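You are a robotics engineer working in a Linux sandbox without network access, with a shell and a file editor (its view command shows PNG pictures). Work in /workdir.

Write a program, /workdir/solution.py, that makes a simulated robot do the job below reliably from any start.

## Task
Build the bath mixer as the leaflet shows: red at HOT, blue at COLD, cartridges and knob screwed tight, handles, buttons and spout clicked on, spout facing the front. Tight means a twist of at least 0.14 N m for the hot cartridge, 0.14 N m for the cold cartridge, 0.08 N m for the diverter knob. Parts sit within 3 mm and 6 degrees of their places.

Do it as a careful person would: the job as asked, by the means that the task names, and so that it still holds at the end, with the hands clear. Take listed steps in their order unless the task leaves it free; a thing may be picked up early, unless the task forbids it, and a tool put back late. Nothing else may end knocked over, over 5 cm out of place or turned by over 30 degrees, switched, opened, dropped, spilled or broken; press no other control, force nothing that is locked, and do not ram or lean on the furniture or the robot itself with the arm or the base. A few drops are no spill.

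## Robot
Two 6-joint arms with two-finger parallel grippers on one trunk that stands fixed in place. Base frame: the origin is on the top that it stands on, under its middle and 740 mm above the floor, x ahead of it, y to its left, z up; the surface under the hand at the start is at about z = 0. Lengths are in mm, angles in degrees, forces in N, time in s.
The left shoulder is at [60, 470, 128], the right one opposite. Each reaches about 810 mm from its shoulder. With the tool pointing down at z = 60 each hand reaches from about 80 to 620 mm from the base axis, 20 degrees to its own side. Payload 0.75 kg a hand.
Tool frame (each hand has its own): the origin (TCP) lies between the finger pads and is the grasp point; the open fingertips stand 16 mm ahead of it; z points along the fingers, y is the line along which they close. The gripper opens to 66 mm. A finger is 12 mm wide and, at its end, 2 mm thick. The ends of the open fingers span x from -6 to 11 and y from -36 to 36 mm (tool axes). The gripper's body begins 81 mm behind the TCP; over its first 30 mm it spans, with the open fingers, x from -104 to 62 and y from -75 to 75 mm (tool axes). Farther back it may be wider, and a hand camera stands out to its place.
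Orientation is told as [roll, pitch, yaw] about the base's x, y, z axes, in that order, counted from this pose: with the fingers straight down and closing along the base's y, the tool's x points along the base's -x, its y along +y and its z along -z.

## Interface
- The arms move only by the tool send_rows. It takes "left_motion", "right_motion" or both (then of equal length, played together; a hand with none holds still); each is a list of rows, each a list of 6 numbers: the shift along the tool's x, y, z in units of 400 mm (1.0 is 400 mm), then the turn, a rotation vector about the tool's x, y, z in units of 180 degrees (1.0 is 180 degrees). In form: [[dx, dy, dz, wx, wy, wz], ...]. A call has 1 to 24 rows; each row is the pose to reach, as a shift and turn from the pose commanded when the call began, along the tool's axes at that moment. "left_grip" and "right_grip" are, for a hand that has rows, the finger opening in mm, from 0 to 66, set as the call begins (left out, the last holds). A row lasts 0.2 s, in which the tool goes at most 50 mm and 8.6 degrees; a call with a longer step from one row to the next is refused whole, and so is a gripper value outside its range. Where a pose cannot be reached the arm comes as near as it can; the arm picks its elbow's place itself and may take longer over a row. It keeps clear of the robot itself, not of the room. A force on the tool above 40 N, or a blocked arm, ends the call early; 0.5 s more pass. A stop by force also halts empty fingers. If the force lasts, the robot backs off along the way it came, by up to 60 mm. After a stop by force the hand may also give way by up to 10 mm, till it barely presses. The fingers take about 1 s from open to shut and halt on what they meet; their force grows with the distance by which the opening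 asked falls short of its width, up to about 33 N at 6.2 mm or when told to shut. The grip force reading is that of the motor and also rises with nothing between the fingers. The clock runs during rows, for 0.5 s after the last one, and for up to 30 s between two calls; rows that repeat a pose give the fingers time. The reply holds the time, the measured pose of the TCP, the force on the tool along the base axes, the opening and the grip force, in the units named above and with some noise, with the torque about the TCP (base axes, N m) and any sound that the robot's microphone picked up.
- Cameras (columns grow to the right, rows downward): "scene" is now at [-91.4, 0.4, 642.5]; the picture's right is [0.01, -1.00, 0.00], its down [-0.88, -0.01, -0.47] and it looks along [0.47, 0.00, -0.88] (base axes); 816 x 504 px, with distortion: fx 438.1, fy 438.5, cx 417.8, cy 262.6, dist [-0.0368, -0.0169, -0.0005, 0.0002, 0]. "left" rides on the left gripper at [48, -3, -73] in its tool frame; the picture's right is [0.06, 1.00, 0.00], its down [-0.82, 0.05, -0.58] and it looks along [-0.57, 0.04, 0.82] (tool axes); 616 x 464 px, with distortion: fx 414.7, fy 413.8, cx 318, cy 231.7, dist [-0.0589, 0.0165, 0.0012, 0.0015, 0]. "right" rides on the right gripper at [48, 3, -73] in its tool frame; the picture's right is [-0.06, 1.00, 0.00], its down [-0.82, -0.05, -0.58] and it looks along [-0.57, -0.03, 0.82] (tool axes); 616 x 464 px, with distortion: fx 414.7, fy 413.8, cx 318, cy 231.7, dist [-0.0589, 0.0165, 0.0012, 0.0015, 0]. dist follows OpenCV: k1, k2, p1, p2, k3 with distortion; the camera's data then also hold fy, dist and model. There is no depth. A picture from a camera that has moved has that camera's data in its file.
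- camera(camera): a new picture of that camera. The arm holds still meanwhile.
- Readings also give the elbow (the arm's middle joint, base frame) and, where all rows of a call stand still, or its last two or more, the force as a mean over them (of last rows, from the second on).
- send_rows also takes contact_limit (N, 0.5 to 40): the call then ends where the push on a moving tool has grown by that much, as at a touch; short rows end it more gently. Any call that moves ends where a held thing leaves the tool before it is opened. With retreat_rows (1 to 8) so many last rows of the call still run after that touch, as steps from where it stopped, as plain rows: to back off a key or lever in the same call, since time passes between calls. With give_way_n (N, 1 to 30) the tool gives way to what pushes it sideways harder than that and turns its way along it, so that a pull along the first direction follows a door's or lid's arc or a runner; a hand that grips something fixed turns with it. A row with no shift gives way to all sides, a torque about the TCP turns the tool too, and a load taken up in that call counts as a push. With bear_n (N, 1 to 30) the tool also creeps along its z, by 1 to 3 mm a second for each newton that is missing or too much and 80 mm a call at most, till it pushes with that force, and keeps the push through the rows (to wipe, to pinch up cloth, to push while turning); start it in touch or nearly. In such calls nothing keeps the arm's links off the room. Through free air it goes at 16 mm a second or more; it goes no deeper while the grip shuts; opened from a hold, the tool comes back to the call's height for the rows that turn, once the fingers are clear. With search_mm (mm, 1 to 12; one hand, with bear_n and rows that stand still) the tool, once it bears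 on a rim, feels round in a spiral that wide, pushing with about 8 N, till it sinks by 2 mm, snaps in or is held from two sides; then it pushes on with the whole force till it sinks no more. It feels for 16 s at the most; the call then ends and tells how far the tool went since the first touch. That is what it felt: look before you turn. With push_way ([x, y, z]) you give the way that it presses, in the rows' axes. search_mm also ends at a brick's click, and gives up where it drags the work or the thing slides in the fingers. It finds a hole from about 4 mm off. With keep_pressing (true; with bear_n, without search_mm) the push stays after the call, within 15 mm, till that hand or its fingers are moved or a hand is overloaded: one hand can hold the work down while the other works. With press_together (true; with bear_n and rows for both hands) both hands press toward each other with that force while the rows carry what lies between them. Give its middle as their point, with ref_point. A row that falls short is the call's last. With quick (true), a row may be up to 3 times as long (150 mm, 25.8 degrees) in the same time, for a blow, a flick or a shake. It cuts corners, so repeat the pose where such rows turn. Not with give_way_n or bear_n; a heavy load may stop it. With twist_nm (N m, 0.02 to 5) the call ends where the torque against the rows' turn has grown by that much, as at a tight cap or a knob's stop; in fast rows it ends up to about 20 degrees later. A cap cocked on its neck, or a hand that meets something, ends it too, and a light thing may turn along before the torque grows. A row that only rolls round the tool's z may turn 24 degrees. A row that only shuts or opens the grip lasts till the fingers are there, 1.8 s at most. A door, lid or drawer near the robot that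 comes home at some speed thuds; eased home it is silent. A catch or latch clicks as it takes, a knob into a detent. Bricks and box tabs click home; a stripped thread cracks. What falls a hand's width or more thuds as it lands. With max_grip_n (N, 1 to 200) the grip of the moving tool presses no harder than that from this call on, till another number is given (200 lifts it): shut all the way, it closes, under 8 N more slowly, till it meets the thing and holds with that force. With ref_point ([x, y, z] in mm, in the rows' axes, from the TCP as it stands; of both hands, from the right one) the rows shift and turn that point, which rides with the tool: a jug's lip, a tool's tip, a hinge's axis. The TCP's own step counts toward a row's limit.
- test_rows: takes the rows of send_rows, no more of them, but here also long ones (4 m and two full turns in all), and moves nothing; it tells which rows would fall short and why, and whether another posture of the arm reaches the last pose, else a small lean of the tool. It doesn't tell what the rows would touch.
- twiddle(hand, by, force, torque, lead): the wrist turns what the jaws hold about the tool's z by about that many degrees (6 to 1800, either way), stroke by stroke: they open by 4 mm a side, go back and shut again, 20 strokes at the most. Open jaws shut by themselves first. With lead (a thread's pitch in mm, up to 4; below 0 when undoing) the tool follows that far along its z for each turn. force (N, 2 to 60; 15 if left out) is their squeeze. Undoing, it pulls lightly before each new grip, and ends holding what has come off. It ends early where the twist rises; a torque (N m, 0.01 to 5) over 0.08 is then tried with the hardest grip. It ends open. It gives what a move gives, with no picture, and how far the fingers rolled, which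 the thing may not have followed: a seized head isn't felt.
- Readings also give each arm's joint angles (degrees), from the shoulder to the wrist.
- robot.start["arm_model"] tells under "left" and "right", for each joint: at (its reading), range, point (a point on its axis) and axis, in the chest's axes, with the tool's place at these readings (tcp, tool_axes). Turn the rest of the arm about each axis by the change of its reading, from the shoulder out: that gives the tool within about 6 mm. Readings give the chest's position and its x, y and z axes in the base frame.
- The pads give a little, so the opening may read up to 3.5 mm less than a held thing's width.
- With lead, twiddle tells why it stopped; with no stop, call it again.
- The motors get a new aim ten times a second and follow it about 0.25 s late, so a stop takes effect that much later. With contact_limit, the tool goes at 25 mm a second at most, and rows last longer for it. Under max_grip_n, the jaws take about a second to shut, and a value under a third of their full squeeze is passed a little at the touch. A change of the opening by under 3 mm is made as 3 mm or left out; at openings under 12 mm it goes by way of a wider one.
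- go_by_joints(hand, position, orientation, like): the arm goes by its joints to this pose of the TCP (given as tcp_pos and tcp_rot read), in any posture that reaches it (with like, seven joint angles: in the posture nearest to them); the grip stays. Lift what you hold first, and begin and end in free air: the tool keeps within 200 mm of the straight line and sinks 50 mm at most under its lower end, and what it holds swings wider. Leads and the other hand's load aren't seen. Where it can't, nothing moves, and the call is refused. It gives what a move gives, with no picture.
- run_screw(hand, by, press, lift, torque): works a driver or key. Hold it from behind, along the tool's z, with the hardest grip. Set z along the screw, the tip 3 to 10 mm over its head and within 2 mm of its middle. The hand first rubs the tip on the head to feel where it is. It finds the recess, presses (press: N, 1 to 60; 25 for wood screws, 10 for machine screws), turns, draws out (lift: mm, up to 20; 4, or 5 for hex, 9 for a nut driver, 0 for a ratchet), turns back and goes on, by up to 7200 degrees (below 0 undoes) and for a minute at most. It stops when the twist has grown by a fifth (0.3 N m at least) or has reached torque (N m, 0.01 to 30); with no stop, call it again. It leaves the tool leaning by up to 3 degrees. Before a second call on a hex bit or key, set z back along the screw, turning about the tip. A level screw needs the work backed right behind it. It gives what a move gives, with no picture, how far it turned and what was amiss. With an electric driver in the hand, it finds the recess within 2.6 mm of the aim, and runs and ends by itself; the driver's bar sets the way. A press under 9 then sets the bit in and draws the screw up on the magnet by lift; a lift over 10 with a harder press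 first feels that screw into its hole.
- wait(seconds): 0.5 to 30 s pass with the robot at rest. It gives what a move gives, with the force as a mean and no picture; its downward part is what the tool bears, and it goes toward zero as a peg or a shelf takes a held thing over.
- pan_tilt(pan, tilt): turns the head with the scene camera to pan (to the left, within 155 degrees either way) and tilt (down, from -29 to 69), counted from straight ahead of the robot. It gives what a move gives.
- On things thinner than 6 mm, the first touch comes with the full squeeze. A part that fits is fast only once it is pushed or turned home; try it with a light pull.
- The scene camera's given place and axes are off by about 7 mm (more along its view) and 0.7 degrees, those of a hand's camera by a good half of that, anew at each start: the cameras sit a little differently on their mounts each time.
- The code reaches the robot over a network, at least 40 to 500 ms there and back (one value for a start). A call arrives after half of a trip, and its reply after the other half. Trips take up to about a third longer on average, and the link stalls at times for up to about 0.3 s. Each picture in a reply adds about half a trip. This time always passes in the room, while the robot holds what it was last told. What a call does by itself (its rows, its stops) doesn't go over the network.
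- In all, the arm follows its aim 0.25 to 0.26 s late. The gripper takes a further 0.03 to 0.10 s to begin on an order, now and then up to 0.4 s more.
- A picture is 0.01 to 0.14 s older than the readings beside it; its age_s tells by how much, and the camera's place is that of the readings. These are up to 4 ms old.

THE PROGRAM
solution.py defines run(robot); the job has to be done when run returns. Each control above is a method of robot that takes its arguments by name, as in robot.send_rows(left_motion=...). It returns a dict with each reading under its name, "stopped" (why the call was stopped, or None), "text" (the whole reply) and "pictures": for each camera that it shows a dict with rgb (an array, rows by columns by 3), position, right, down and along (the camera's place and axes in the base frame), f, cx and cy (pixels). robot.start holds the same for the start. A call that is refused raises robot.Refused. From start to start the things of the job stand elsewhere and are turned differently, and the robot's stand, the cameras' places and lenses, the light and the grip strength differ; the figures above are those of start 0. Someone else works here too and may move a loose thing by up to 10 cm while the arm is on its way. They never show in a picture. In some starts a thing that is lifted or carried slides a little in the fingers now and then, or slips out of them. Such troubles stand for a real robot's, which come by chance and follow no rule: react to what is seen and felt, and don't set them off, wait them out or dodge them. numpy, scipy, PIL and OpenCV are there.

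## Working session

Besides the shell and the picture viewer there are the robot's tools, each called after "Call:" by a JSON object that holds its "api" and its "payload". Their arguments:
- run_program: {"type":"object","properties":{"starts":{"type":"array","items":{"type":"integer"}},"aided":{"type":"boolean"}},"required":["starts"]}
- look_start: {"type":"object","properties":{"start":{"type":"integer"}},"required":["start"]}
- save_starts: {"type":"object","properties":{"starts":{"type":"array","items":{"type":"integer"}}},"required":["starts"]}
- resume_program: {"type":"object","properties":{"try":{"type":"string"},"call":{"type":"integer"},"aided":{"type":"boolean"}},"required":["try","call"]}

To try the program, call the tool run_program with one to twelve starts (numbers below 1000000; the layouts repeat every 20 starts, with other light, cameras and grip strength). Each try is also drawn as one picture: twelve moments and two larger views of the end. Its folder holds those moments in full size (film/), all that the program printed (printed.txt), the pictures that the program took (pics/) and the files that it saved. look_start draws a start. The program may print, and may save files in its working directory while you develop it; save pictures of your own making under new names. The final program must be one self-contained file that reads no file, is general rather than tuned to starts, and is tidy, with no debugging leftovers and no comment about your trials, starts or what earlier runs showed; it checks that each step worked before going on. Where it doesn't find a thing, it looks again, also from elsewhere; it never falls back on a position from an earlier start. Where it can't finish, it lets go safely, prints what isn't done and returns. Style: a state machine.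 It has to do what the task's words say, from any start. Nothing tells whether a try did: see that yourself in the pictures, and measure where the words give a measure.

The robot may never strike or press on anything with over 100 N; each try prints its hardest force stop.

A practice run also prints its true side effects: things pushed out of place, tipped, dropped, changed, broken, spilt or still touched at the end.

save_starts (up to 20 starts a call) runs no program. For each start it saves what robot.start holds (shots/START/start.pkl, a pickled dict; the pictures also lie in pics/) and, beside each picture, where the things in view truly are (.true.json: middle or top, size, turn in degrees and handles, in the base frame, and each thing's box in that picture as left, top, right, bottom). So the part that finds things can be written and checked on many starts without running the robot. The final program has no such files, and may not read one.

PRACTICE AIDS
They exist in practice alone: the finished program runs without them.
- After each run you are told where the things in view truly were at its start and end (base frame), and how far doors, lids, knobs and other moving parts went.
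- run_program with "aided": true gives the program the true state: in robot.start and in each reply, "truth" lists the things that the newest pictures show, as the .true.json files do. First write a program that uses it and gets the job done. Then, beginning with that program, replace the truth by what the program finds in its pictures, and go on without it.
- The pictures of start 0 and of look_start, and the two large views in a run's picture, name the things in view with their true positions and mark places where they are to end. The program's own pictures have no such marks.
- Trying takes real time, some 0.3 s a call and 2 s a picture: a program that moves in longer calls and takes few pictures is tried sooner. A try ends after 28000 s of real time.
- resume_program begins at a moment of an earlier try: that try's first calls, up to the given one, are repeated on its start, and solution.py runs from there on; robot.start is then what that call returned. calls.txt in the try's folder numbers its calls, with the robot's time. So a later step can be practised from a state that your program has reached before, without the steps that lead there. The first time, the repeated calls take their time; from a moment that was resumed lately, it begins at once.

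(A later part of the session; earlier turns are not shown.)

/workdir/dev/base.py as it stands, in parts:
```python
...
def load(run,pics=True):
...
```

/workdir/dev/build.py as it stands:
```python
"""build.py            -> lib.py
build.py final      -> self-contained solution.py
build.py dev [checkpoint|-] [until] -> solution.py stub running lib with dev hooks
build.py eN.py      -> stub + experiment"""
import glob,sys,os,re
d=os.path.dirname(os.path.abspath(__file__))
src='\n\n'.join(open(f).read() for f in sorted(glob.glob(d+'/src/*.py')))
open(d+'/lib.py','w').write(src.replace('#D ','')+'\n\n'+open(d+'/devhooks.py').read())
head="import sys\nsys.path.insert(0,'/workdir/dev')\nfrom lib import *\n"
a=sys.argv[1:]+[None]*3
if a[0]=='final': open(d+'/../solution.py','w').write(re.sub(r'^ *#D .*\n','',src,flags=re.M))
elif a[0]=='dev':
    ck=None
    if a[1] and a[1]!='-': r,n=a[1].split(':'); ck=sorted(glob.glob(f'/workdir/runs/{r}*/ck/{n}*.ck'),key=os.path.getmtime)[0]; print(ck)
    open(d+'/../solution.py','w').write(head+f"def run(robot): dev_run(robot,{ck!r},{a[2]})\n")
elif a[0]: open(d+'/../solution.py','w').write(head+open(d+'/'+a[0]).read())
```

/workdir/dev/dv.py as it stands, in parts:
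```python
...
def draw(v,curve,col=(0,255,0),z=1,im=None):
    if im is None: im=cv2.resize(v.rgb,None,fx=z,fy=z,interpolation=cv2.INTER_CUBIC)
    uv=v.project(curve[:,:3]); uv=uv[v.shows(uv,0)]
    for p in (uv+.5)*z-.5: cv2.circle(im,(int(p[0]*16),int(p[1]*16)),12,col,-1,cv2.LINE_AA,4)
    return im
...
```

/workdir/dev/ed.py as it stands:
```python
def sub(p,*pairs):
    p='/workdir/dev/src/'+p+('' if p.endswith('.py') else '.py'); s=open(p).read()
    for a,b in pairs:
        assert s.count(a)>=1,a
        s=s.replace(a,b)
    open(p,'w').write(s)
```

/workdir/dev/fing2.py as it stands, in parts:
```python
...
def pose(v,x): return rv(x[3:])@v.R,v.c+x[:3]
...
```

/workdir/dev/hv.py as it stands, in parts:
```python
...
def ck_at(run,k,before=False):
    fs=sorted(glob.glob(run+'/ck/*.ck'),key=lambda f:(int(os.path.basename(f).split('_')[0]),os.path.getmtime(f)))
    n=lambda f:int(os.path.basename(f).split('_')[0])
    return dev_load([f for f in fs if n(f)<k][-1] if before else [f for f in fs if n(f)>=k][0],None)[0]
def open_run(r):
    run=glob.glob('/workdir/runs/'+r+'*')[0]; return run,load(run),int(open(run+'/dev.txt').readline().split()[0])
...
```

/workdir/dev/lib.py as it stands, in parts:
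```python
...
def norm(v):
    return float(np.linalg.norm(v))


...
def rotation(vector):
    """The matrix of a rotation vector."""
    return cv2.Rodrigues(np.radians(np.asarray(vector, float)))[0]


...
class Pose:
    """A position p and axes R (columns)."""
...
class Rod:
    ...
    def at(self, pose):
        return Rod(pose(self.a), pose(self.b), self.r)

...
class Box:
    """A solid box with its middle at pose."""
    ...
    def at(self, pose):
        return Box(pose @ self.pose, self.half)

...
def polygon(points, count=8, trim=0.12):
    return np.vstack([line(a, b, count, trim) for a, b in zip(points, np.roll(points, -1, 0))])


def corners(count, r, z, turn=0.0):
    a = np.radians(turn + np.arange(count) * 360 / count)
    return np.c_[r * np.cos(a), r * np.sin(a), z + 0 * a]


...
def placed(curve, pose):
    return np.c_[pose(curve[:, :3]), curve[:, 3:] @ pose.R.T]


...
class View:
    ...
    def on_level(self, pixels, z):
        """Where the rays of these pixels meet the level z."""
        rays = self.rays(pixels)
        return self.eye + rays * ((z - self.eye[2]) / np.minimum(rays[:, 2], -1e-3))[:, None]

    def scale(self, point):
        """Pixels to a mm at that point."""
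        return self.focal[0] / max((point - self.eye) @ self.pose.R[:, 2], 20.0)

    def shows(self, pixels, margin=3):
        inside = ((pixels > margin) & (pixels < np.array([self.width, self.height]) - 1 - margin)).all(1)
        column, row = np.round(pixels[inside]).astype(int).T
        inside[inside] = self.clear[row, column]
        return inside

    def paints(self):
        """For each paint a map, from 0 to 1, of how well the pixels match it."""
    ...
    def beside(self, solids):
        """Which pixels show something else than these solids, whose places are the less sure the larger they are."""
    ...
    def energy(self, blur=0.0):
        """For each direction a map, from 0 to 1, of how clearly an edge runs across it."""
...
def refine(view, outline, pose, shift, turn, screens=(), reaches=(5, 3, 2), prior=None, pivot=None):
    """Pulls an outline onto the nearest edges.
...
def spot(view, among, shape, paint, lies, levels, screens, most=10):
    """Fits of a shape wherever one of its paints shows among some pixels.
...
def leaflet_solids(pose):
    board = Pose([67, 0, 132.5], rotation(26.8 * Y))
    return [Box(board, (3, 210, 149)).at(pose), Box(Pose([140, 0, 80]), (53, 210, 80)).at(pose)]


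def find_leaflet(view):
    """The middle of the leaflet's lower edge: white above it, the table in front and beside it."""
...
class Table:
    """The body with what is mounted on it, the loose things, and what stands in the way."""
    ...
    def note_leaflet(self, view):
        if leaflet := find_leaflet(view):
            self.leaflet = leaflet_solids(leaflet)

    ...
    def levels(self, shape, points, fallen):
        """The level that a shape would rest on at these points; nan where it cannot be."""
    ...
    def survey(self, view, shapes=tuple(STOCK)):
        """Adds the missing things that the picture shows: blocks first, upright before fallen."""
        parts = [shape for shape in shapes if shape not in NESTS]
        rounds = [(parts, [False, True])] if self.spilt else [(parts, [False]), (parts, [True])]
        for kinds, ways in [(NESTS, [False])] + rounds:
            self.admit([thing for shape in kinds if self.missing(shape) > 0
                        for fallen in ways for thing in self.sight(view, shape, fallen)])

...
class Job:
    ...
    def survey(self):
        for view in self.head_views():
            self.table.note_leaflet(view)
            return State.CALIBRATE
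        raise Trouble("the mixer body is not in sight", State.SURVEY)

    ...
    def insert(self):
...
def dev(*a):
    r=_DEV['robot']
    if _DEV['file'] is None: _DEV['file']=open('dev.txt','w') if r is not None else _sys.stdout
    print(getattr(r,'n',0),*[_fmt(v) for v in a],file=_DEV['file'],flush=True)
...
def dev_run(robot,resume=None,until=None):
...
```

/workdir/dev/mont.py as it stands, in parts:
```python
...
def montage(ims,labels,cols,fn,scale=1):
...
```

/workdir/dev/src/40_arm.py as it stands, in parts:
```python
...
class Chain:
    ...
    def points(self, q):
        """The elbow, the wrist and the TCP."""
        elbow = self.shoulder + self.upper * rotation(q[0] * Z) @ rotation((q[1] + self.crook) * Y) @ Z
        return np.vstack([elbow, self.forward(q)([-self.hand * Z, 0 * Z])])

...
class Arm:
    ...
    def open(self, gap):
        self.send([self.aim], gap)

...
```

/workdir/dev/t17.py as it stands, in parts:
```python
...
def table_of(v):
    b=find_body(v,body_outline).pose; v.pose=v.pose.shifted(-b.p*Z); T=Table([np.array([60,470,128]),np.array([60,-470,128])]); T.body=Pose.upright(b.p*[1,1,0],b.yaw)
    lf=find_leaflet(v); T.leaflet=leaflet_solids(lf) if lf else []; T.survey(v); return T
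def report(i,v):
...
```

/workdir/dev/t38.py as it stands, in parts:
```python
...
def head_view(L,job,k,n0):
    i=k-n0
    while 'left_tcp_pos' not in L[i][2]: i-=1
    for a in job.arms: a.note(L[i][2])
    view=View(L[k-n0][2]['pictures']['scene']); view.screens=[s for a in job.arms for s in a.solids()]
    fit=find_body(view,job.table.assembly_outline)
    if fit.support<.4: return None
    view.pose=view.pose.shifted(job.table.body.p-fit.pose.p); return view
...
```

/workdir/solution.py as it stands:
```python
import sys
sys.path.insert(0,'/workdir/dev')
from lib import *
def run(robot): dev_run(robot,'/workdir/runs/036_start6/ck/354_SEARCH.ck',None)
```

View /workdir/pics/a.png

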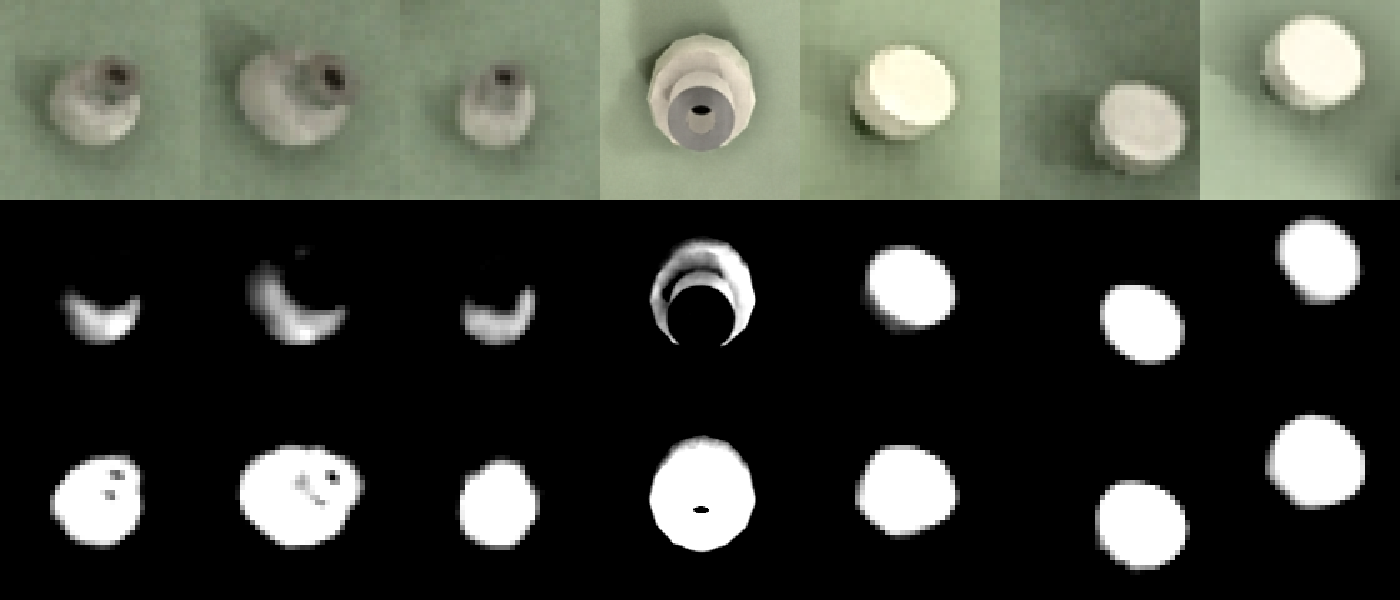

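```bash
cd /workdir/dev; export OMP_NUM_THREADS=1; cat > p1.py <<'E'
from ed import sub
sub('00_head',('from dataclasses import','import copy\nfrom dataclasses import'))
sub('20_vision',('''    def beside(self, solids):
        """Which pixels show something else than these solids, whose places are the less sure the larger they are."""
''','''    def without(self, solids):
        """The view with these solids blotted out; the larger they are, the wider the margin."""
'''),('''1 + int((4 + solid.bound / 12) * self.scale(points.mean(0))))
        return self.clear & (covered == 0)

    def peaks(self, paint, blur, among):
        """The pixels where a paint is denser than around them, best first."""
        cover = self.paints()[paint] * among
''','''1 + int((4 + solid.bound / 7) * self.scale(points.mean(0))))
        self.paints(), self.energy()
        rest = copy.copy(self)
        rest.clear = self.clear & (covered == 0)
        return rest

    def peaks(self, paint, blur):
        """The pixels where a paint is denser than around them, best first."""
        cover = self.paints()[paint] * self.clear
'''),('painted = self.paints()[paint] * self.clear > 0.6','painted = self.paints()[paint] > 0.6'))
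sub('36_finding',('''def spot(view, among, shape, paint, lies, levels, screens, most=10):
    """Fits of a shape wherever one of its paints shows among some pixels.
''','''def spot(view, shape, paint, lies, levels, screens, most=10):
    """Fits of a shape wherever one of its paints shows.
'''),('view.scale(view.on_level(view.centre, 0)[0]), among)','view.scale(view.on_level(view.centre, 0)[0]))'))
sub('35_parts',('''{"white": np.vstack([corners(4, 3, 26), corners(8, 9, 26)])},''','''{"white": np.vstack([corners(4, 3, 26), corners(8, 9, 26)]), "chrome": corners(8, 7, 20)},'''))
sub('50_table',('''        unknown = view.beside(''','''        rest = view.without('''),('''        return [thing for paint in shape.paints if lies for thing in spot(
            view, unknown, shape, paint, lies, lambda at: self.levels(shape, at, fallen), screens)]
''','''        return [thing for paint in shape.paints if lies
                for thing in spot(rest, shape, paint, lies, lambda at: self.levels(shape, at, fallen), screens)]
'''))
E
PYTHONPATH=. python3 p1.py && python3 build.py && time python3 t38.py 037_start6 1013,1015,1017,1019;  (python3 t17.py 0 1 2 3 4 5 6 7 8 9 > /tmp/a1 & python3 t17.py 10 11 12 13 14 15 16 17 18 19 > /tmp/a2; wait; cat /tmp/a1 /tmp/a2)
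```

```text
037_start6 1013 kno42(236,-354,T180)
037_start6 1015 sea51(42,69,T90) kno44(237,-355,T180) han57(283,261,T58)
037_start6 1017 sea30(43,82,T90) kno40(235,-353,T180) han62(286,262,T58)
037_start6 1019 sea70(336,53,T90) kno45(236,-354,T180) han59(284,261,T58)
0 L blo82/4 blo50/2 spo47/6 car71/5 car67/6 but92/4 but86/5 col90/2 kno75/3 sea80/3 sea71/5 shr70/4 shr66/2 han63/6 han58/5 MISS [] 4s
1 L blo76/1 blo84/2 spo43/4 car69/3 car67/2 but80/2 but80/2 col86/1 kno75/2 sea80/2 sea74/2 shr69/1 shr53/3 han68/2 han57/2 MISS [] 13s
2 - blo78/3 blo40/3 car59/5 car56/4 but85/3 but65/3 col89/3 kno72/5 sea80/4 sea74/6 shr70/5 shr45/5 han41/3 han57/753!? MISS ['spout'] 17s
3 L blo70/0 blo50/1 spo36/3 car69/2 car65/1 but76/1 but76/1 col85/0 kno72/0 sea75/1 sea73/2 shr75/1 shr62/2 han58/1 han57/1 MISS [] 4s
4 L blo82/3 blo54/2 spo36/5 car67/4 car65/3 but87/2 but79/3 col81/2 kno81/3 sea74/5 sea61/3 shr76/2 shr63/2 han57/3 han55/3 MISS [] 5s
5 L blo68/1 blo89/1 spo49/3 car70/1 car62/0 but87/0 but76/0 col81/1 kno75/0 sea77/1 sea59/2 shr81/1 shr80/1 han50/1 han44/2 MISS [] 9s
6 L blo65/1 blo38/99! car58/1 car58/1 but89/1 but86/1 col85/1 kno65/2 sea79/1 sea72/1 shr82/0 shr74/3 han62/1 han46/0 MISS ['spout'] 15s
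7 L blo68/1 blo84/1 spo43/3 car64/1 car64/2 but77/1 but76/1 col84/1 kno75/2 sea76/2 sea72/2 shr74/1 shr60/2 han52/2 han47/2 MISS [] 13s
8 L blo74/5 blo59/5 spo33/1 car71/6 car64/7 but80/3 but76/4 col37/9 kno67/6 sea75/4 sea66/1 shr82/9 shr73/5 han65/3 han63/5 MISS [] 6s
9 - blo78/4 blo34/99! car66/5 car64/7 but75/4 but75/4 col55/1 kno73/5 sea82/4 sea81/5 shr75/2 shr38/233! han54/6 han48/4 MISS ['spout'] 21s
10 L blo75/1 blo51/7 spo61/4 car72/2 car62/3 but86/2 but85/2 col85/1 kno73/1 sea68/2 sea65/1 shr78/1 shr72/1 han60/1 han43/2 MISS [] 4s
11 L blo72/1 blo63/4 spo43/6 car71/2 car68/3 but76/2 but70/2 col90/1 kno78/0 sea94/1 sea72/3 shr76/0 shr51/3 han58/3 han39/5 MISS [] 5s
12 L blo70/2 blo46/2 car63/3 car61/3 but85/3 but82/2 col87/1 kno73/1 sea63/3 sea40/93! shr75/2 shr64/4 han65/4 han51/2 MISS ['spout'] 9s
13 L blo67/99! blo40/4 spo41/1 car63/4 car60/5 but86/2 but82/3 col84/4 kno79/3 sea78/1 sea76/3 shr75/4 shr75/1 han69/3 han47/1 MISS [] 4s
14 L blo83/0 blo42/4 spo30/4 car69/1 car67/1 but86/1 but79/1 col84/1 kno76/1 sea82/0 sea74/1 shr81/1 shr74/1 han65/2 han55/1 MISS [] 4s
15 L blo70/1 blo57/1 spo42/4 car61/1 car55/0 but80/1 but72/0 col80/1 kno68/1 sea74/1 sea72/1 shr75/0 shr67/1 han62/0 han61/1 MISS [] 4s
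16 L blo77/0 blo55/1 spo37/3 car66/1 car63/0 but77/1 but69/0 col82/1 kno73/1 sea80/1 sea74/0 shr77/0 shr70/0 han57/0 han44/1 MISS [] 4s
17 L blo71/0 blo31/99! car67/2 col89/1 kno80/1 sea79/1 sea70/4 shr84/1 shr60/1 han59/0 han47/1 MISS ['spout', 'cartridge', 'button'] 12s
18 - blo74/2 blo74/3 spo58/3 car57/2 car51/2 but80/1 but76/1 col84/1 kno78/4 sea79/1 sea72/2 shr71/4 shr64/3 han66/1 han60/2 MISS [] 4s
19 L blo71/1 blo42/2 spo43/4 car63/1 car59/2 but89/1 but75/2 col88/1 kno70/1 sea80/1 sea70/1 shr76/2 shr71/3 han42/1 han37/1 MISS [] 5s
real	1m29.049s
user	2m52.705s
sys	0m0.407s
```

```bash
cd /workdir/dev; export OMP_NUM_THREADS=1; cat > t42.py <<'E'
from t38 import *
ims=[]
def rect(w,h,lean,z0=0):
    up=rotation(lean*Y)@Z
    return polygon(np.array([w*Y,-w*Y,-w*Y+h*up,w*Y+h*up])+z0*Z,20,0.03)
for r in sys.argv[1:]:
    run,L,n0=open_run(r); k=[int(l.split()[0]) for l in open(run+'/dev.txt') if ' head ' in l][1]
    job=ck_at(run,k+1); v=head_view(L,job,k,n0); lf=find_leaflet(v)
    if lf is None: print(r,'none'); continue
    best=[]
    for lean in (22,24,26,28,30):
      for w in (208,210,213,216):
        h=297+2*(w-210)
        f=refine(v,lambda e:rect(w,h,lean),lf,(15,15,3),(.3,.3,4),v.screens,(12,8,5,3,2)); best.append((f.support,lean,w,f))
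    best.sort(key=lambda b:-b[0]); s,lean,w,f=best[0]
    print(r,lf.p,round(lf.yaw),'->',f.pose.p-lf.p,round(f.pose.yaw-lf.yaw,1),[(round(b[0],2),b[1],b[2]) for b in best[:4]])
    ims.append(draw(v,placed(rect(w,297+2*(w-210),lean),f.pose),(255,0,0)))
montage(ims[:4],sys.argv[1:],2,'/workdir/pics/a.png',.9)
E
python3 t42.py 035_start60 035_start61 035_start62 035_start63 035_start64 035_start66 035_start69 035_start74 032_start52
```

```text
035_start60 [ 528. -196.    0.] 6 -> [-0.93 -0.    4.54] 0.8 [(1.0, 30, 208), (1.0, 30, 210), (1.0, 30, 213), (1.0, 30, 216)]
035_start61 [540. -84.   0.] 9 -> [ 2.1 -4.  -0.4] -0.5 [(1.0, 30, 213), (1.0, 30, 216), (0.91, 28, 216), (0.87, 28, 213)]
035_start62 [594. -84.   0.] 0 -> [ 0.46 -6.95  2.67] -0.7 [(1.0, 28, 210), (1.0, 28, 213), (1.0, 30, 210), (1.0, 30, 213)]
035_start63 [444. -92.   0.] 6 -> [ 3.5   2.95 -2.54] 1.2 [(1.0, 30, 213), (0.99, 30, 216), (0.85, 28, 216), (0.79, 30, 208)]
035_start64 [ 594. -100.    0.] 6 -> [1.29 4.02 2.16] -0.0 [(1.0, 28, 210), (1.0, 30, 208), (1.0, 30, 210), (1.0, 30, 213)]
035_start66 [462.  20.   0.] 3 -> [ 0.09  1.11 -1.08] -1.4 [(1.0, 30, 213), (1.0, 30, 216), (0.9, 28, 213), (0.9, 28, 216)]
035_start69 [594. -12.   0.] 3 -> [ 0.38 -6.71  3.35] 0.5 [(1.0, 28, 210), (1.0, 28, 213), (1.0, 30, 208), (1.0, 30, 210)]
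035_start74 [528.  36.   0.] -9 -> [ 0.33 -5.02  1.41] 1.0 [(1.0, 28, 210), (1.0, 30, 208), (1.0, 30, 210), (1.0, 30, 213)]
032_start52 [ 576. -196.    0.] 9 -> [ 6.24 -7.2  -6.44] 0.8 [(0.98, 30, 213), (0.97, 30, 210), (0.94, 30, 208), (0.89, 28, 208)]
```

View /workdir/pics/a.png

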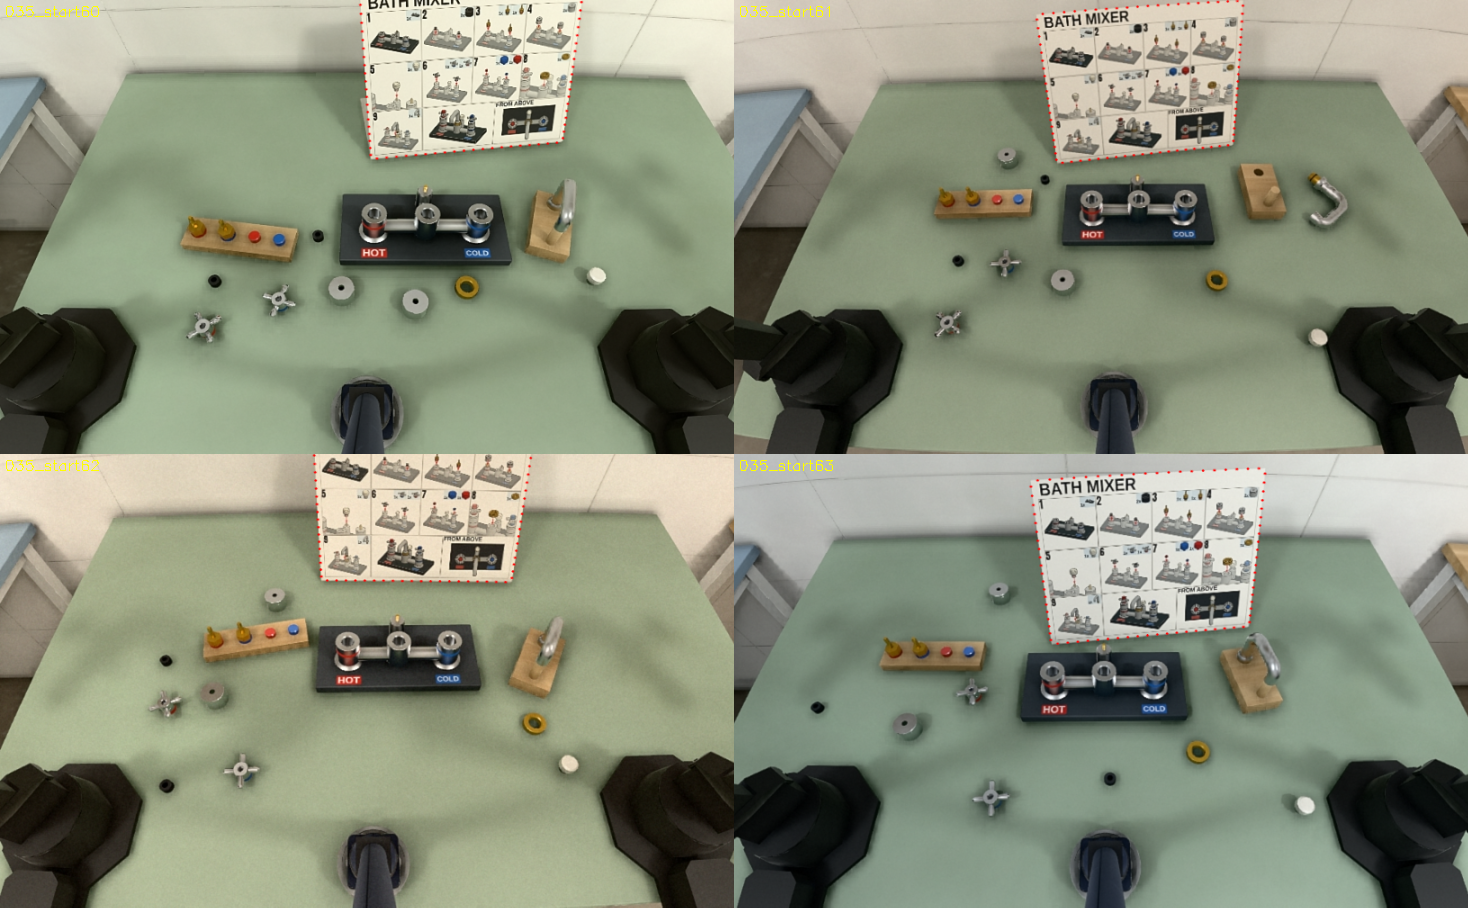

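```bash
cd /workdir/dev; export OMP_NUM_THREADS=1; cat > p1.py <<'E'
from ed import sub
sub('20_vision',('1 + int((4 + solid.bound / 7) * self.scale','1 + int((4 + solid.bound / 28) * self.scale'))
sub('36_finding',('''def leaflet_solids(pose):
    board = Pose([67, 0, 132.5], rotation(26.8 * Y))
    return [Box(board, (3, 210, 149)).at(pose), Box(Pose([140, 0, 80]), (53, 210, 80)).at(pose)]


def find_leaflet(view):
    """The middle of the leaflet's lower edge: white above it, the table in front and beside it."""
''','''# The leaflet's frame lies at the middle of its lower edge; it leans back on a stand.
BOARD = Box(Pose(R=rotation(30 * Y)) @ Pose([2, 0, 151.5]), (2, 213, 151.5))
STAND = Box(Pose([146, 0, 80]), (53, 210, 80))


def find_leaflet(view):
    """Finds the leaflet by its lower edge: white above it, the table in front and beside it."""
'''),('''    return best[1]''','''    if best[1] is None:
        return None
    rim = polygon(BOARD.pose(np.array([[-1, 1, -1], [-1, -1, -1], [-1, -1, 1], [-1, 1, 1]]) * BOARD.half), 20, 0.03)
    return refine(view, lambda eye: rim, best[1], (15, 15, 2), (0.3, 0.3, 4), view.screens, (12, 8, 5, 3, 2)).pose'''))
sub('50_table',('self.leaflet = leaflet_solids(leaflet)','self.leaflet = [BOARD.at(leaflet), STAND.at(leaflet)]'))
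E
PYTHONPATH=. python3 p1.py && python3 build.py; sed -i 's/lf=find_leaflet(v); T.leaflet=leaflet_solids(lf) if lf else \[\];/T.note_leaflet(v);/' t17.py
cat > t43.py <<'E'
"""first search picture of each run: masked against unmasked"""
from t38 import *
def one(r):
    run,L,n0=open_run(r); k=[int(l.split()[0]) for l in open(run+'/dev.txt') if ' head ' in l][1]
    job=ck_at(run,k+1); v=head_view(L,job,k,n0); old=job.table; T=Table([a.chain.shoulder for a in job.arms]); T.body=old.body
    T.note_leaflet(v); T.survey(v); o=[]
    for t in old.loose:
        m=[u for u in T.loose if u.shape is t.shape and norm(u.middle-t.middle)<12]
        if not m or m[0].score<t.score-.06 or m[0].score<.36: o.append('%s %.2f->%s'%(t.shape.name,t.score,'%.2f'%m[0].score if m else 'LOST'))
    return r,bool(T.leaflet),len(old.loose),len(T.loose),o
if __name__=='__main__':
    rs=[os.path.basename(r) for p in sys.argv[1].split(',') for r in sorted(glob.glob('/workdir/runs/'+p+'*'))]
    for o in mp.Pool(2).map(one,rs,1): print(*o)
E
python3 t43.py 028,032,035
```

```text
028_start40 True 15 15 ['collar 0.92->0.86', 'diverter knob 0.89->0.76']
028_start42 True 15 15 ['diverter knob 0.89->0.72', 'collar 0.89->0.80', 'handle 0.34->0.34']
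028_start43 True 15 15 ['diverter knob 0.91->0.72', 'collar 0.89->0.83', 'spout 0.37->0.36']
028_start44 True 15 15 ['diverter knob 0.89->0.74']
028_start45 True 15 15 ['diverter knob 0.93->0.81', 'shroud 0.84->0.78']
028_start46 True 15 15 ['diverter knob 0.92->0.76']
028_start47 True 15 15 ['diverter knob 0.93->0.82', 'collar 0.92->0.85', 'shroud 0.82->0.75', 'spout 0.30->0.31']
028_start56 True 15 15 ['diverter knob 0.88->0.75', 'shroud 0.85->0.78']
032_start41 True 0 11 []
032_start48 True 15 15 ['diverter knob 0.89->0.66']
032_start49 True 15 15 ['diverter knob 0.86->0.64']
032_start50 True 15 15 ['collar 0.91->0.85', 'diverter knob 0.89->0.80']
032_start51 True 15 15 ['collar 0.93->0.86', 'diverter knob 0.93->0.83']
032_start52 True 15 15 ['collar 0.93->0.85', 'diverter knob 0.89->0.74']
032_start53 True 15 15 ['diverter knob 0.88->0.71']
032_start54 True 15 15 ['collar 0.94->0.86', 'diverter knob 0.86->0.71']
032_start55 True 15 15 ['diverter knob 0.91->0.79']
032_start57 True 15 15 ['diverter knob 0.93->0.75', 'collar 0.91->0.83', 'shroud 0.82->0.75', 'spout 0.35->0.35']
032_start58 True 15 15 ['diverter knob 0.95->0.81', 'collar 0.91->0.85']
032_start59 True 15 15 ['diverter knob 0.95->0.78', 'collar 0.92->0.85']
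035_start60 True 15 15 ['diverter knob 0.93->0.81']
035_start61 True 15 15 ['collar 0.89->0.80', 'diverter knob 0.89->0.68']
035_start62 True 15 15 ['diverter knob 0.91->0.77', 'handle 0.34->0.34']
035_start63 True 15 15 ['collar 0.92->0.84', 'diverter knob 0.91->0.72']
035_start64 True 15 15 ['diverter knob 0.95->0.80', 'collar 0.88->0.82', 'spout 0.33->0.33']
035_start65 True 15 15 ['diverter knob 0.89->0.80', 'shroud 0.85->0.78']
035_start66 True 15 15 ['collar 0.93->0.85', 'diverter knob 0.80->0.68']
035_start67 True 15 15 ['diverter knob 0.91->0.75']
035_start68 True 15 15 ['diverter knob 0.84->0.66']
035_start69 True 15 15 ['diverter knob 0.93->0.72', 'spout 0.35->0.35']
035_start70 True 15 15 ['collar 0.92->0.85', 'diverter knob 0.79->0.70']
035_start74 True 15 15 ['diverter knob 0.89->0.78', 'collar 0.88->0.81']
```

```bash
cd /workdir/dev; cat build.py base.py; cat /workdir/solution.py | tail -5; ls e*.py; for r in 036_start0 036_start2 036_start8 036_start10 036_start4; do echo $r; ls /workdir/runs/$r/ck | sort -n | tail -3 | tr '\n' ' '; tail -3 /workdir/runs/$r/dev.txt | cut -c1-250; done
```

```text
"""build.py            -> lib.py
build.py final      -> self-contained solution.py
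build.py dev [checkpoint|-] [until] -> solution.py stub running lib with dev hooks
build.py eN.py      -> stub + experiment"""
import glob,sys,os,re
d=os.path.dirname(os.path.abspath(__file__))
src='\n\n'.join(open(f).read() for f in sorted(glob.glob(d+'/src/*.py')))
open(d+'/lib.py','w').write(src.replace('#D ','')+'\n\n'+open(d+'/devhooks.py').read())
head="import sys\nsys.path.insert(0,'/workdir/dev')\nfrom lib import *\n"
a=sys.argv[1:]+[None]*3
if a[0]=='final': open(d+'/../solution.py','w').write(re.sub(r'^ *#D .*\n','',src,flags=re.M))
elif a[0]=='dev':
    ck=None
    if a[1] and a[1]!='-': r,n=a[1].split(':'); ck=sorted(glob.glob(f'/workdir/runs/{r}*/ck/{n}*.ck'),key=os.path.getmtime)[0]; print(ck)
    open(d+'/../solution.py','w').write(head+f"def run(robot): dev_run(robot,{ck!r},{a[2]})\n")
elif a[0]: open(d+'/../solution.py','w').write(head+open(d+'/'+a[0]).read())
import numpy as np, pickle, time, cv2
from scipy.spatial.transform import Rotation as Rot
R0=np.diag([-1.,1,-1])
def rot(rpy): return Rot.from_euler('xyz',rpy,degrees=True).as_matrix()@R0
def rpy_of(R): return Rot.from_matrix(R@R0).as_euler('xyz',degrees=True)
def rv(w): return Rot.from_rotvec(np.asarray(w,float),degrees=True).as_matrix()
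def rvec(R): return Rot.from_matrix(R).as_rotvec(degrees=True)
class Log:
    """robot proxy that logs every call"""
    def __init__(s,robot):
        s.r=robot; s.start=robot.start; s.Refused=robot.Refused; s.f=open('log.pkl','wb'); s.tag=None; s.n=0
        s.put('start',{},robot.start)
    def put(s,name,kw,r):
        r=dict(r)
        if r.get('pictures'):
            r['pictures']={c:{**p,'rgb':cv2.imencode('.png',p['rgb'])[1].tobytes()} for c,p in r['pictures'].items()}
        pickle.dump((name,kw,r,s.tag),s.f); s.f.flush()
    def __getattr__(s,name):
        def f(**kw):
            r=getattr(s.r,name)(**kw); s.n+=1; s.put(name,kw,r); return r
        return f
def load(run,pics=True):
    out=[]
    with open(run+'/log.pkl','rb') as f:
        while True:
            try: e=pickle.load(f)
            except EOFError: break
            if pics:
                for p in (e[2].get('pictures') or {}).values(): p['rgb']=cv2.imdecode(np.frombuffer(p['rgb'],np.uint8),1)
            out.append(e)
    return out
class Simple:
    def __init__(s,robot):
        s.r=Log(robot); st=s.last=robot.start
        s.cmd={h:(np.array(st[h+'_tcp_pos']),R0.copy()) for h in('left','right')}
    def move(s,h,p,R,grip=None,step=30,hold=0,say=True,**extra):
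        p0,Ra=s.cmd[h]; Rb=rot(R) if np.ndim(R)==1 else R
        d=Ra.T@(np.array(p)-p0); w=rvec(Ra.T@Rb)
        n=int(max(1,np.linalg.norm(d)/step+1,np.linalg.norm(w)/8+1))
        if n+hold>24:
            s.move(h,(p0+np.array(p))/2,Ra@rv(w/2),grip,step,0,False); return s.move(h,p,Rb,grip,step,hold,say,**extra)
        rows=[[float(v) for v in np.r_[d*(i+1)/n/400,w*(i+1)/n/180]] for i in range(n)]
        rows+=[rows[-1]]*hold
        kw={h+'_motion':rows,**extra}
        if grip is not None: kw[h+'_grip']=grip
        s.r.tag=dict(h=h,p=np.array(p,float),R=Rb)
        r=s.last=s.r.send_rows(**kw)
        s.cmd[h]=(np.array(p,float),Rb)
        if say: print(h[0],np.round(p,1),'err',np.round(np.array(r[h+'_tcp_pos'])-p,1),np.round(rvec(rot(r[h+'_tcp_rot'])@Rb.T),1),'F',r[h+'_wrist_force'],r[h+'_moment'],r['stopped'] or '',r['time_s'])
        return r
class Kin:
    """PoE kinematics from arm_model; q has 6 entries (dummy joint dropped), degrees"""
    IDX=[0,1,3,4,5,6]
    def __init__(s,start,h):
        m=start['arm_model'][h]; c=np.array(start['chest position']); s.c=c=np.array([0,0,128.])
        s.at=np.array(m['at'])[s.IDX]; s.pt=np.array(m['point'])[s.IDX]+c
        s.ax=np.array(m['axis'])[s.IDX]; s.ax/=np.linalg.norm(s.ax,axis=1)[:,None]
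        s.rng=np.array(m['range'])[s.IDX]
        s.p=np.array(m['tcp'])+c; s.R=Rot.from_matrix(np.array(m['tool_axes']).T).as_matrix()
    def fk(s,q,jac=False):
        R=np.eye(3); t=np.zeros(3); A=[];P=[]
        for a,p,d in zip(s.ax,s.pt,q-s.at):
            A.append(R@a); P.append(R@p+t)
            Q=rv(a*d); t=t+R@(p-Q@p); R=R@Q
        p=R@s.p+t
        if jac:
            A=np.array(A);P=np.array(P)
            return p,R@s.R,np.vstack([np.cross(A,p-P).T*np.pi/180,A.T]),P
        return p,R@s.R
    def ik(s,p,R,q):
        q=np.array(q,float)
        for _ in range(30):
            a,B,J,_=s.fk(q,True); e=np.r_[p-a,rvec(R@B.T)]
            if np.abs(e).max()<1e-4: break
            q+=np.clip(np.linalg.solve(J.T@J+1e-4*np.eye(6),J.T@e),-15,15)
        return q
def qof(r,h): return np.array(r[h+'_joint angles'])[Kin.IDX]
def pose_of(r,h): return np.array(r[h+'_tcp_pos']),rot(r[h+'_tcp_rot'])
np.set_printoptions(suppress=True,linewidth=200,precision=2)
import sys
sys.path.insert(0,'/workdir/dev')
from lib import *
def run(robot): dev_run(robot,'/workdir/runs/036_start6/ck/354_SEARCH.ck',None)
e1.py
e10.py
e11.py
e12.py
e2.py
e22.py
e3.py
e30.py
e31.py
e36.py
e4.py
e5.py
e6.py
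e7.py
e8.py
e9.py
ed.py
036_start0
325_SEARCH.ck 304 at grasp [-0.0 0.3 0.3]
306 grip 23.5 33.7
325 -- SEARCH hot valve seat t 672.0
036_start2
275_SEARCH.ck 261 at grasp [0.2 0.1 -0.1]
263 grip 22.9 32.6
275 -- SEARCH hot valve seat t 548.5
036_start8
294_SEARCH.ck 280 at grasp [0.1 0.4 0.2]
282 grip 23.0 33.1
294 -- SEARCH hot valve seat t 635.6
036_start10
290_SEARCH.ck 276 at grasp [0.2 0.6 0.9]
278 grip 26.0 27.2
290 -- SEARCH hot valve seat t 606.3
036_start4
313_SEARCH.ck 299 at grasp [0.1 0.6 -1.3]
301 grip 23.2 33.3
313 -- SEARCH hot valve seat t 618.3
```

```bash
cd /workdir/dev; cat > multi.py <<'E'
"""multi.py run:call ...: a stub that picks its checkpoint by the robot's time and left hand position"""
import sys,glob,os,subprocess
from base import load
subprocess.run(['python3','build.py'])
table=[]
for a in sys.argv[1:]:
    r,n=a.split(':'); run=glob.glob(f'/workdir/runs/{r}*')[0]; ck=sorted(glob.glob(f'{run}/ck/{n}_*.ck'),key=os.path.getmtime)[0]
    L=load(run,False); i=int(n)-int(open(run+'/dev.txt').readline().split()[0])
    while 'left_tcp_pos' not in L[i][2]: i-=1
    table.append((L[i][2]['time_s'],ck))
print(table)
open('/workdir/solution.py','w').write("import sys\nsys.path.insert(0,'/workdir/dev')\nfrom lib import *\n"+f"def run(robot): dev_run(robot,min({table!r},key=lambda e:abs(e[0]-robot.start['time_s']))[1])\n")
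E
python3 multi.py 036_start0:325 036_start2:275 036_start8:294 036_start10:290
```

```text
[(672.0, '/workdir/runs/036_start0/ck/325_SEARCH.ck'), (549.5, '/workdir/runs/036_start2/ck/275_SEARCH.ck'), (636.8, '/workdir/runs/036_start8/ck/294_SEARCH.ck'), (607.5, '/workdir/runs/036_start10/ck/290_SEARCH.ck')]
```

Call:
{"api": "resume_program", "payload": {"try": "036_start0", "call": 325}}

```text
start 0: the program ran to its end; ended at 3272 s after 1096 calls; force stops 0; side effects: none; picture: runs/038_start0/film.png
truly, at the start (base frame, mm): valve seat middle [215.0, 263.0, 6.0], turned 162.0 degrees; valve shroud middle [194.0, 44.0, 14.0], turned 112.0 degrees; valve seat middle [307.0, 92.0, 6.0], turned -126.0 degrees; valve shroud middle [171.0, -77.0, 14.0], turned 25.0 degrees; spout collar middle [205.0, -167.0, 6.0], turned 15.0 degrees; hot cartridge middle [308.0, 306.0, 35.0], turned -97.0 degrees; hot cross handle middle [128.0, 258.0, 14.0], turned -54.0 degrees; hot index button middle [295.0, 202.0, 20.0], turned -97.0 degrees; cold cartridge middle [301.0, 252.0, 35.0], turned -97.0 degrees; cold cross handle middle [175.0, 145.0, 14.0], turned -108.0 degrees; cold index button middle [289.0, 158.0, 20.0], turned -97.0 degrees; bath spout middle [325.0, -335.0, 62.0], turned -108.0 degrees; diverter knob middle [219.0, -390.0, 15.0], turned -146.0 degrees; bath mixer body middle [320.0, -100.0, 42.0], turned -90.0 degrees; cartridge block middle [298.0, 232.0, 9.0], turned -97.0 degrees; spout block middle [327.0, -336.0, 36.0], turned -108.0 degrees
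truly, at the end (base frame, mm): valve shroud middle [66.0, -23.0, 14.0], turned -145.0 degrees; valve shroud middle [308.0, -9.0, 92.0], turned 31.0 degrees; spout collar middle [225.0, -185.0, 6.0], turned -176.0 degrees; hot cartridge middle [308.0, -10.0, 95.0], turned 164.0 degrees; hot cross handle middle [198.0, 223.0, 14.0], turned -107.0 degrees; hot index button middle [295.0, 202.0, 20.0], turned -97.0 degrees; cold cartridge middle [308.0, -190.0, 95.0], turned 100.0 degrees; cold cross handle middle [208.0, 92.0, 17.0], turned -53.0 degrees; cold index button middle [289.0, 158.0, 20.0], turned -97.0 degrees; bath spout middle [325.0, -335.0, 62.0], turned -108.0 degrees; diverter knob middle [188.0, -272.0, 14.0], turned 10.0 degrees; spout block middle [327.0, -336.0, 36.0], turned -108.0 degrees
hot valve seat: mounted
cold valve seat: mounted
hot cartridge: the part is not under the hand
hot cartridge: mounted
cold cartridge: mounted
hot shroud: mounted
cold shroud: the part is not as it was seen
cold shroud: the part is not under the hand
cold shroud: the part is not as it was seen
cold shroud: the part is not as it was seen
cold shroud: the part is not as it was seen
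cold shroud: the part is not under the hand
cold shroud: the part is not as it was seen
cold shroud: the part is not under the hand
cold shroud: no hand can take the part
cold shroud: the part is not under the hand
cold shroud: the part is not as it was seen
cold shroud: the part is not under the hand
cold shroud: the part is not as it was seen
cold shroud: the part is not under the hand
cold shroud: the part is not as it was seen
cold shroud: no hand can take the part
cold shroud: the part is not as it was seen
cold shroud: no hand can take the part
cold shroud: the part is not as it was seen
cold shroud: the part is not under the hand
cold shroud: the part is not as it was seen
cold shroud: the part is not as it was seen
cold shroud: the part is not under the hand
cold shroud: the part is not as it was seen
cold shroud: the part is not as it was seen
cold shroud: no hand can take the part
cold shroud: the part is not as it was seen
cold shroud: the part is not as it was seen
cold shroud: the part is not as it was seen
cold shroud: no hand can take the part
cold shroud: the part is not as it was seen
cold shroud: the part is not as it was seen
cold shroud: no hand can take the part
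cold shroud: the part is not as it was seen
cold shroud: the part is not as it was seen
cold shroud: the part is not as it was seen
cold shroud: no hand can take the part
cold shroud: the part is not under the hand
cold shroud: the part is not as it was seen
cold shroud: the part is not under the hand
cold shroud: the part is not as it was seen
Not done: cold shroud, diverter knob, hot handle, cold handle, hot button, cold button, collar, spout
```

Call:
{"api": "resume_program", "payload": {"try": "036_start2", "call": 275}}

```text
start 2: the program ran to its end; ended at 3449 s after 1156 calls; force stops 1, the hardest at 40 N; side effects: none; picture: runs/039_start2/film.png
truly, at the start (base frame, mm): valve seat middle [124.0, 332.0, 6.0], turned -25.0 degrees; valve shroud middle [289.0, 281.0, 14.0], turned -143.0 degrees; valve seat middle [374.0, 395.0, 6.0], turned 118.0 degrees; valve shroud middle [520.0, 197.0, 14.0], turned -69.0 degrees; spout collar middle [228.0, -285.0, 6.0], turned 66.0 degrees; hot cartridge middle [406.0, 298.0, 35.0], turned -80.0 degrees; hot cross handle middle [270.0, 364.0, 14.0], turned 23.0 degrees; hot index button middle [424.0, 195.0, 20.0], turned -80.0 degrees; cold cartridge middle [416.0, 244.0, 35.0], turned -80.0 degrees; cold cross handle middle [145.0, 209.0, 14.0], turned 94.0 degrees; cold index button middle [432.0, 151.0, 20.0], turned -80.0 degrees; bath spout middle [352.0, -316.0, 62.0], turned -118.0 degrees; diverter knob middle [145.0, -319.0, 15.0], turned -131.0 degrees; bath mixer body middle [370.0, -50.0, 42.0], turned -90.0 degrees; cartridge block middle [419.0, 224.0, 9.0], turned -80.0 degrees; spout block middle [354.0, -317.0, 36.0], turned -118.0 degrees
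truly, at the end (base frame, mm): 
hot valve seat: mounted
cold valve seat: mounted
hot cartridge: no hand can take the part
hot cartridge: no hand can take the part
hot cartridge: no hand can take the part
hot cartridge: no hand can take the part
hot cartridge: no hand can take the part
hot cartridge: no hand can take the part
hot cartridge: no hand can take the part
hot cartridge: no hand can take the part
hot cartridge: no hand can take the part
hot cartridge: no hand can take the part
hot cartridge: no hand can take the part
hot cartridge: no hand can take the part
hot cartridge: no hand can take the part
hot cartridge: no hand can take the part
hot cartridge: no hand can take the part
hot cartridge: no hand can take the part
hot cartridge: no hand can take the part
hot cartridge: no hand can take the part
hot cartridge: no hand can take the part
hot cartridge: no hand can take the part
hot cartridge: no hand can take the part
hot cartridge: no hand can take the part
hot cartridge: no hand can take the part
hot cartridge: no hand can take the part
hot cartridge: no hand can take the part
hot cartridge: no hand can take the part
hot cartridge: no hand can take the part
hot cartridge: no hand can take the part
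hot cartridge: no hand can take the part
hot cartridge: no hand can take the part
hot cartridge: no hand can take the part
hot cartridge: no hand can take the part
hot cartridge: no hand can take the part
hot cartridge: no hand can take the part
hot cartridge: no hand can take the part
hot cartridge: no hand can take the part
hot cartridge: no hand can take the part
hot cartridge: no hand can take the part
hot cartridge: no hand can take the part
hot cartridge: no hand can take the part
hot cartridge: no hand can take the part
Not done: hot cartridge, cold cartridge, hot shroud, cold shroud, diverter knob, hot handle, cold handle, hot button, cold button, collar, spout
```

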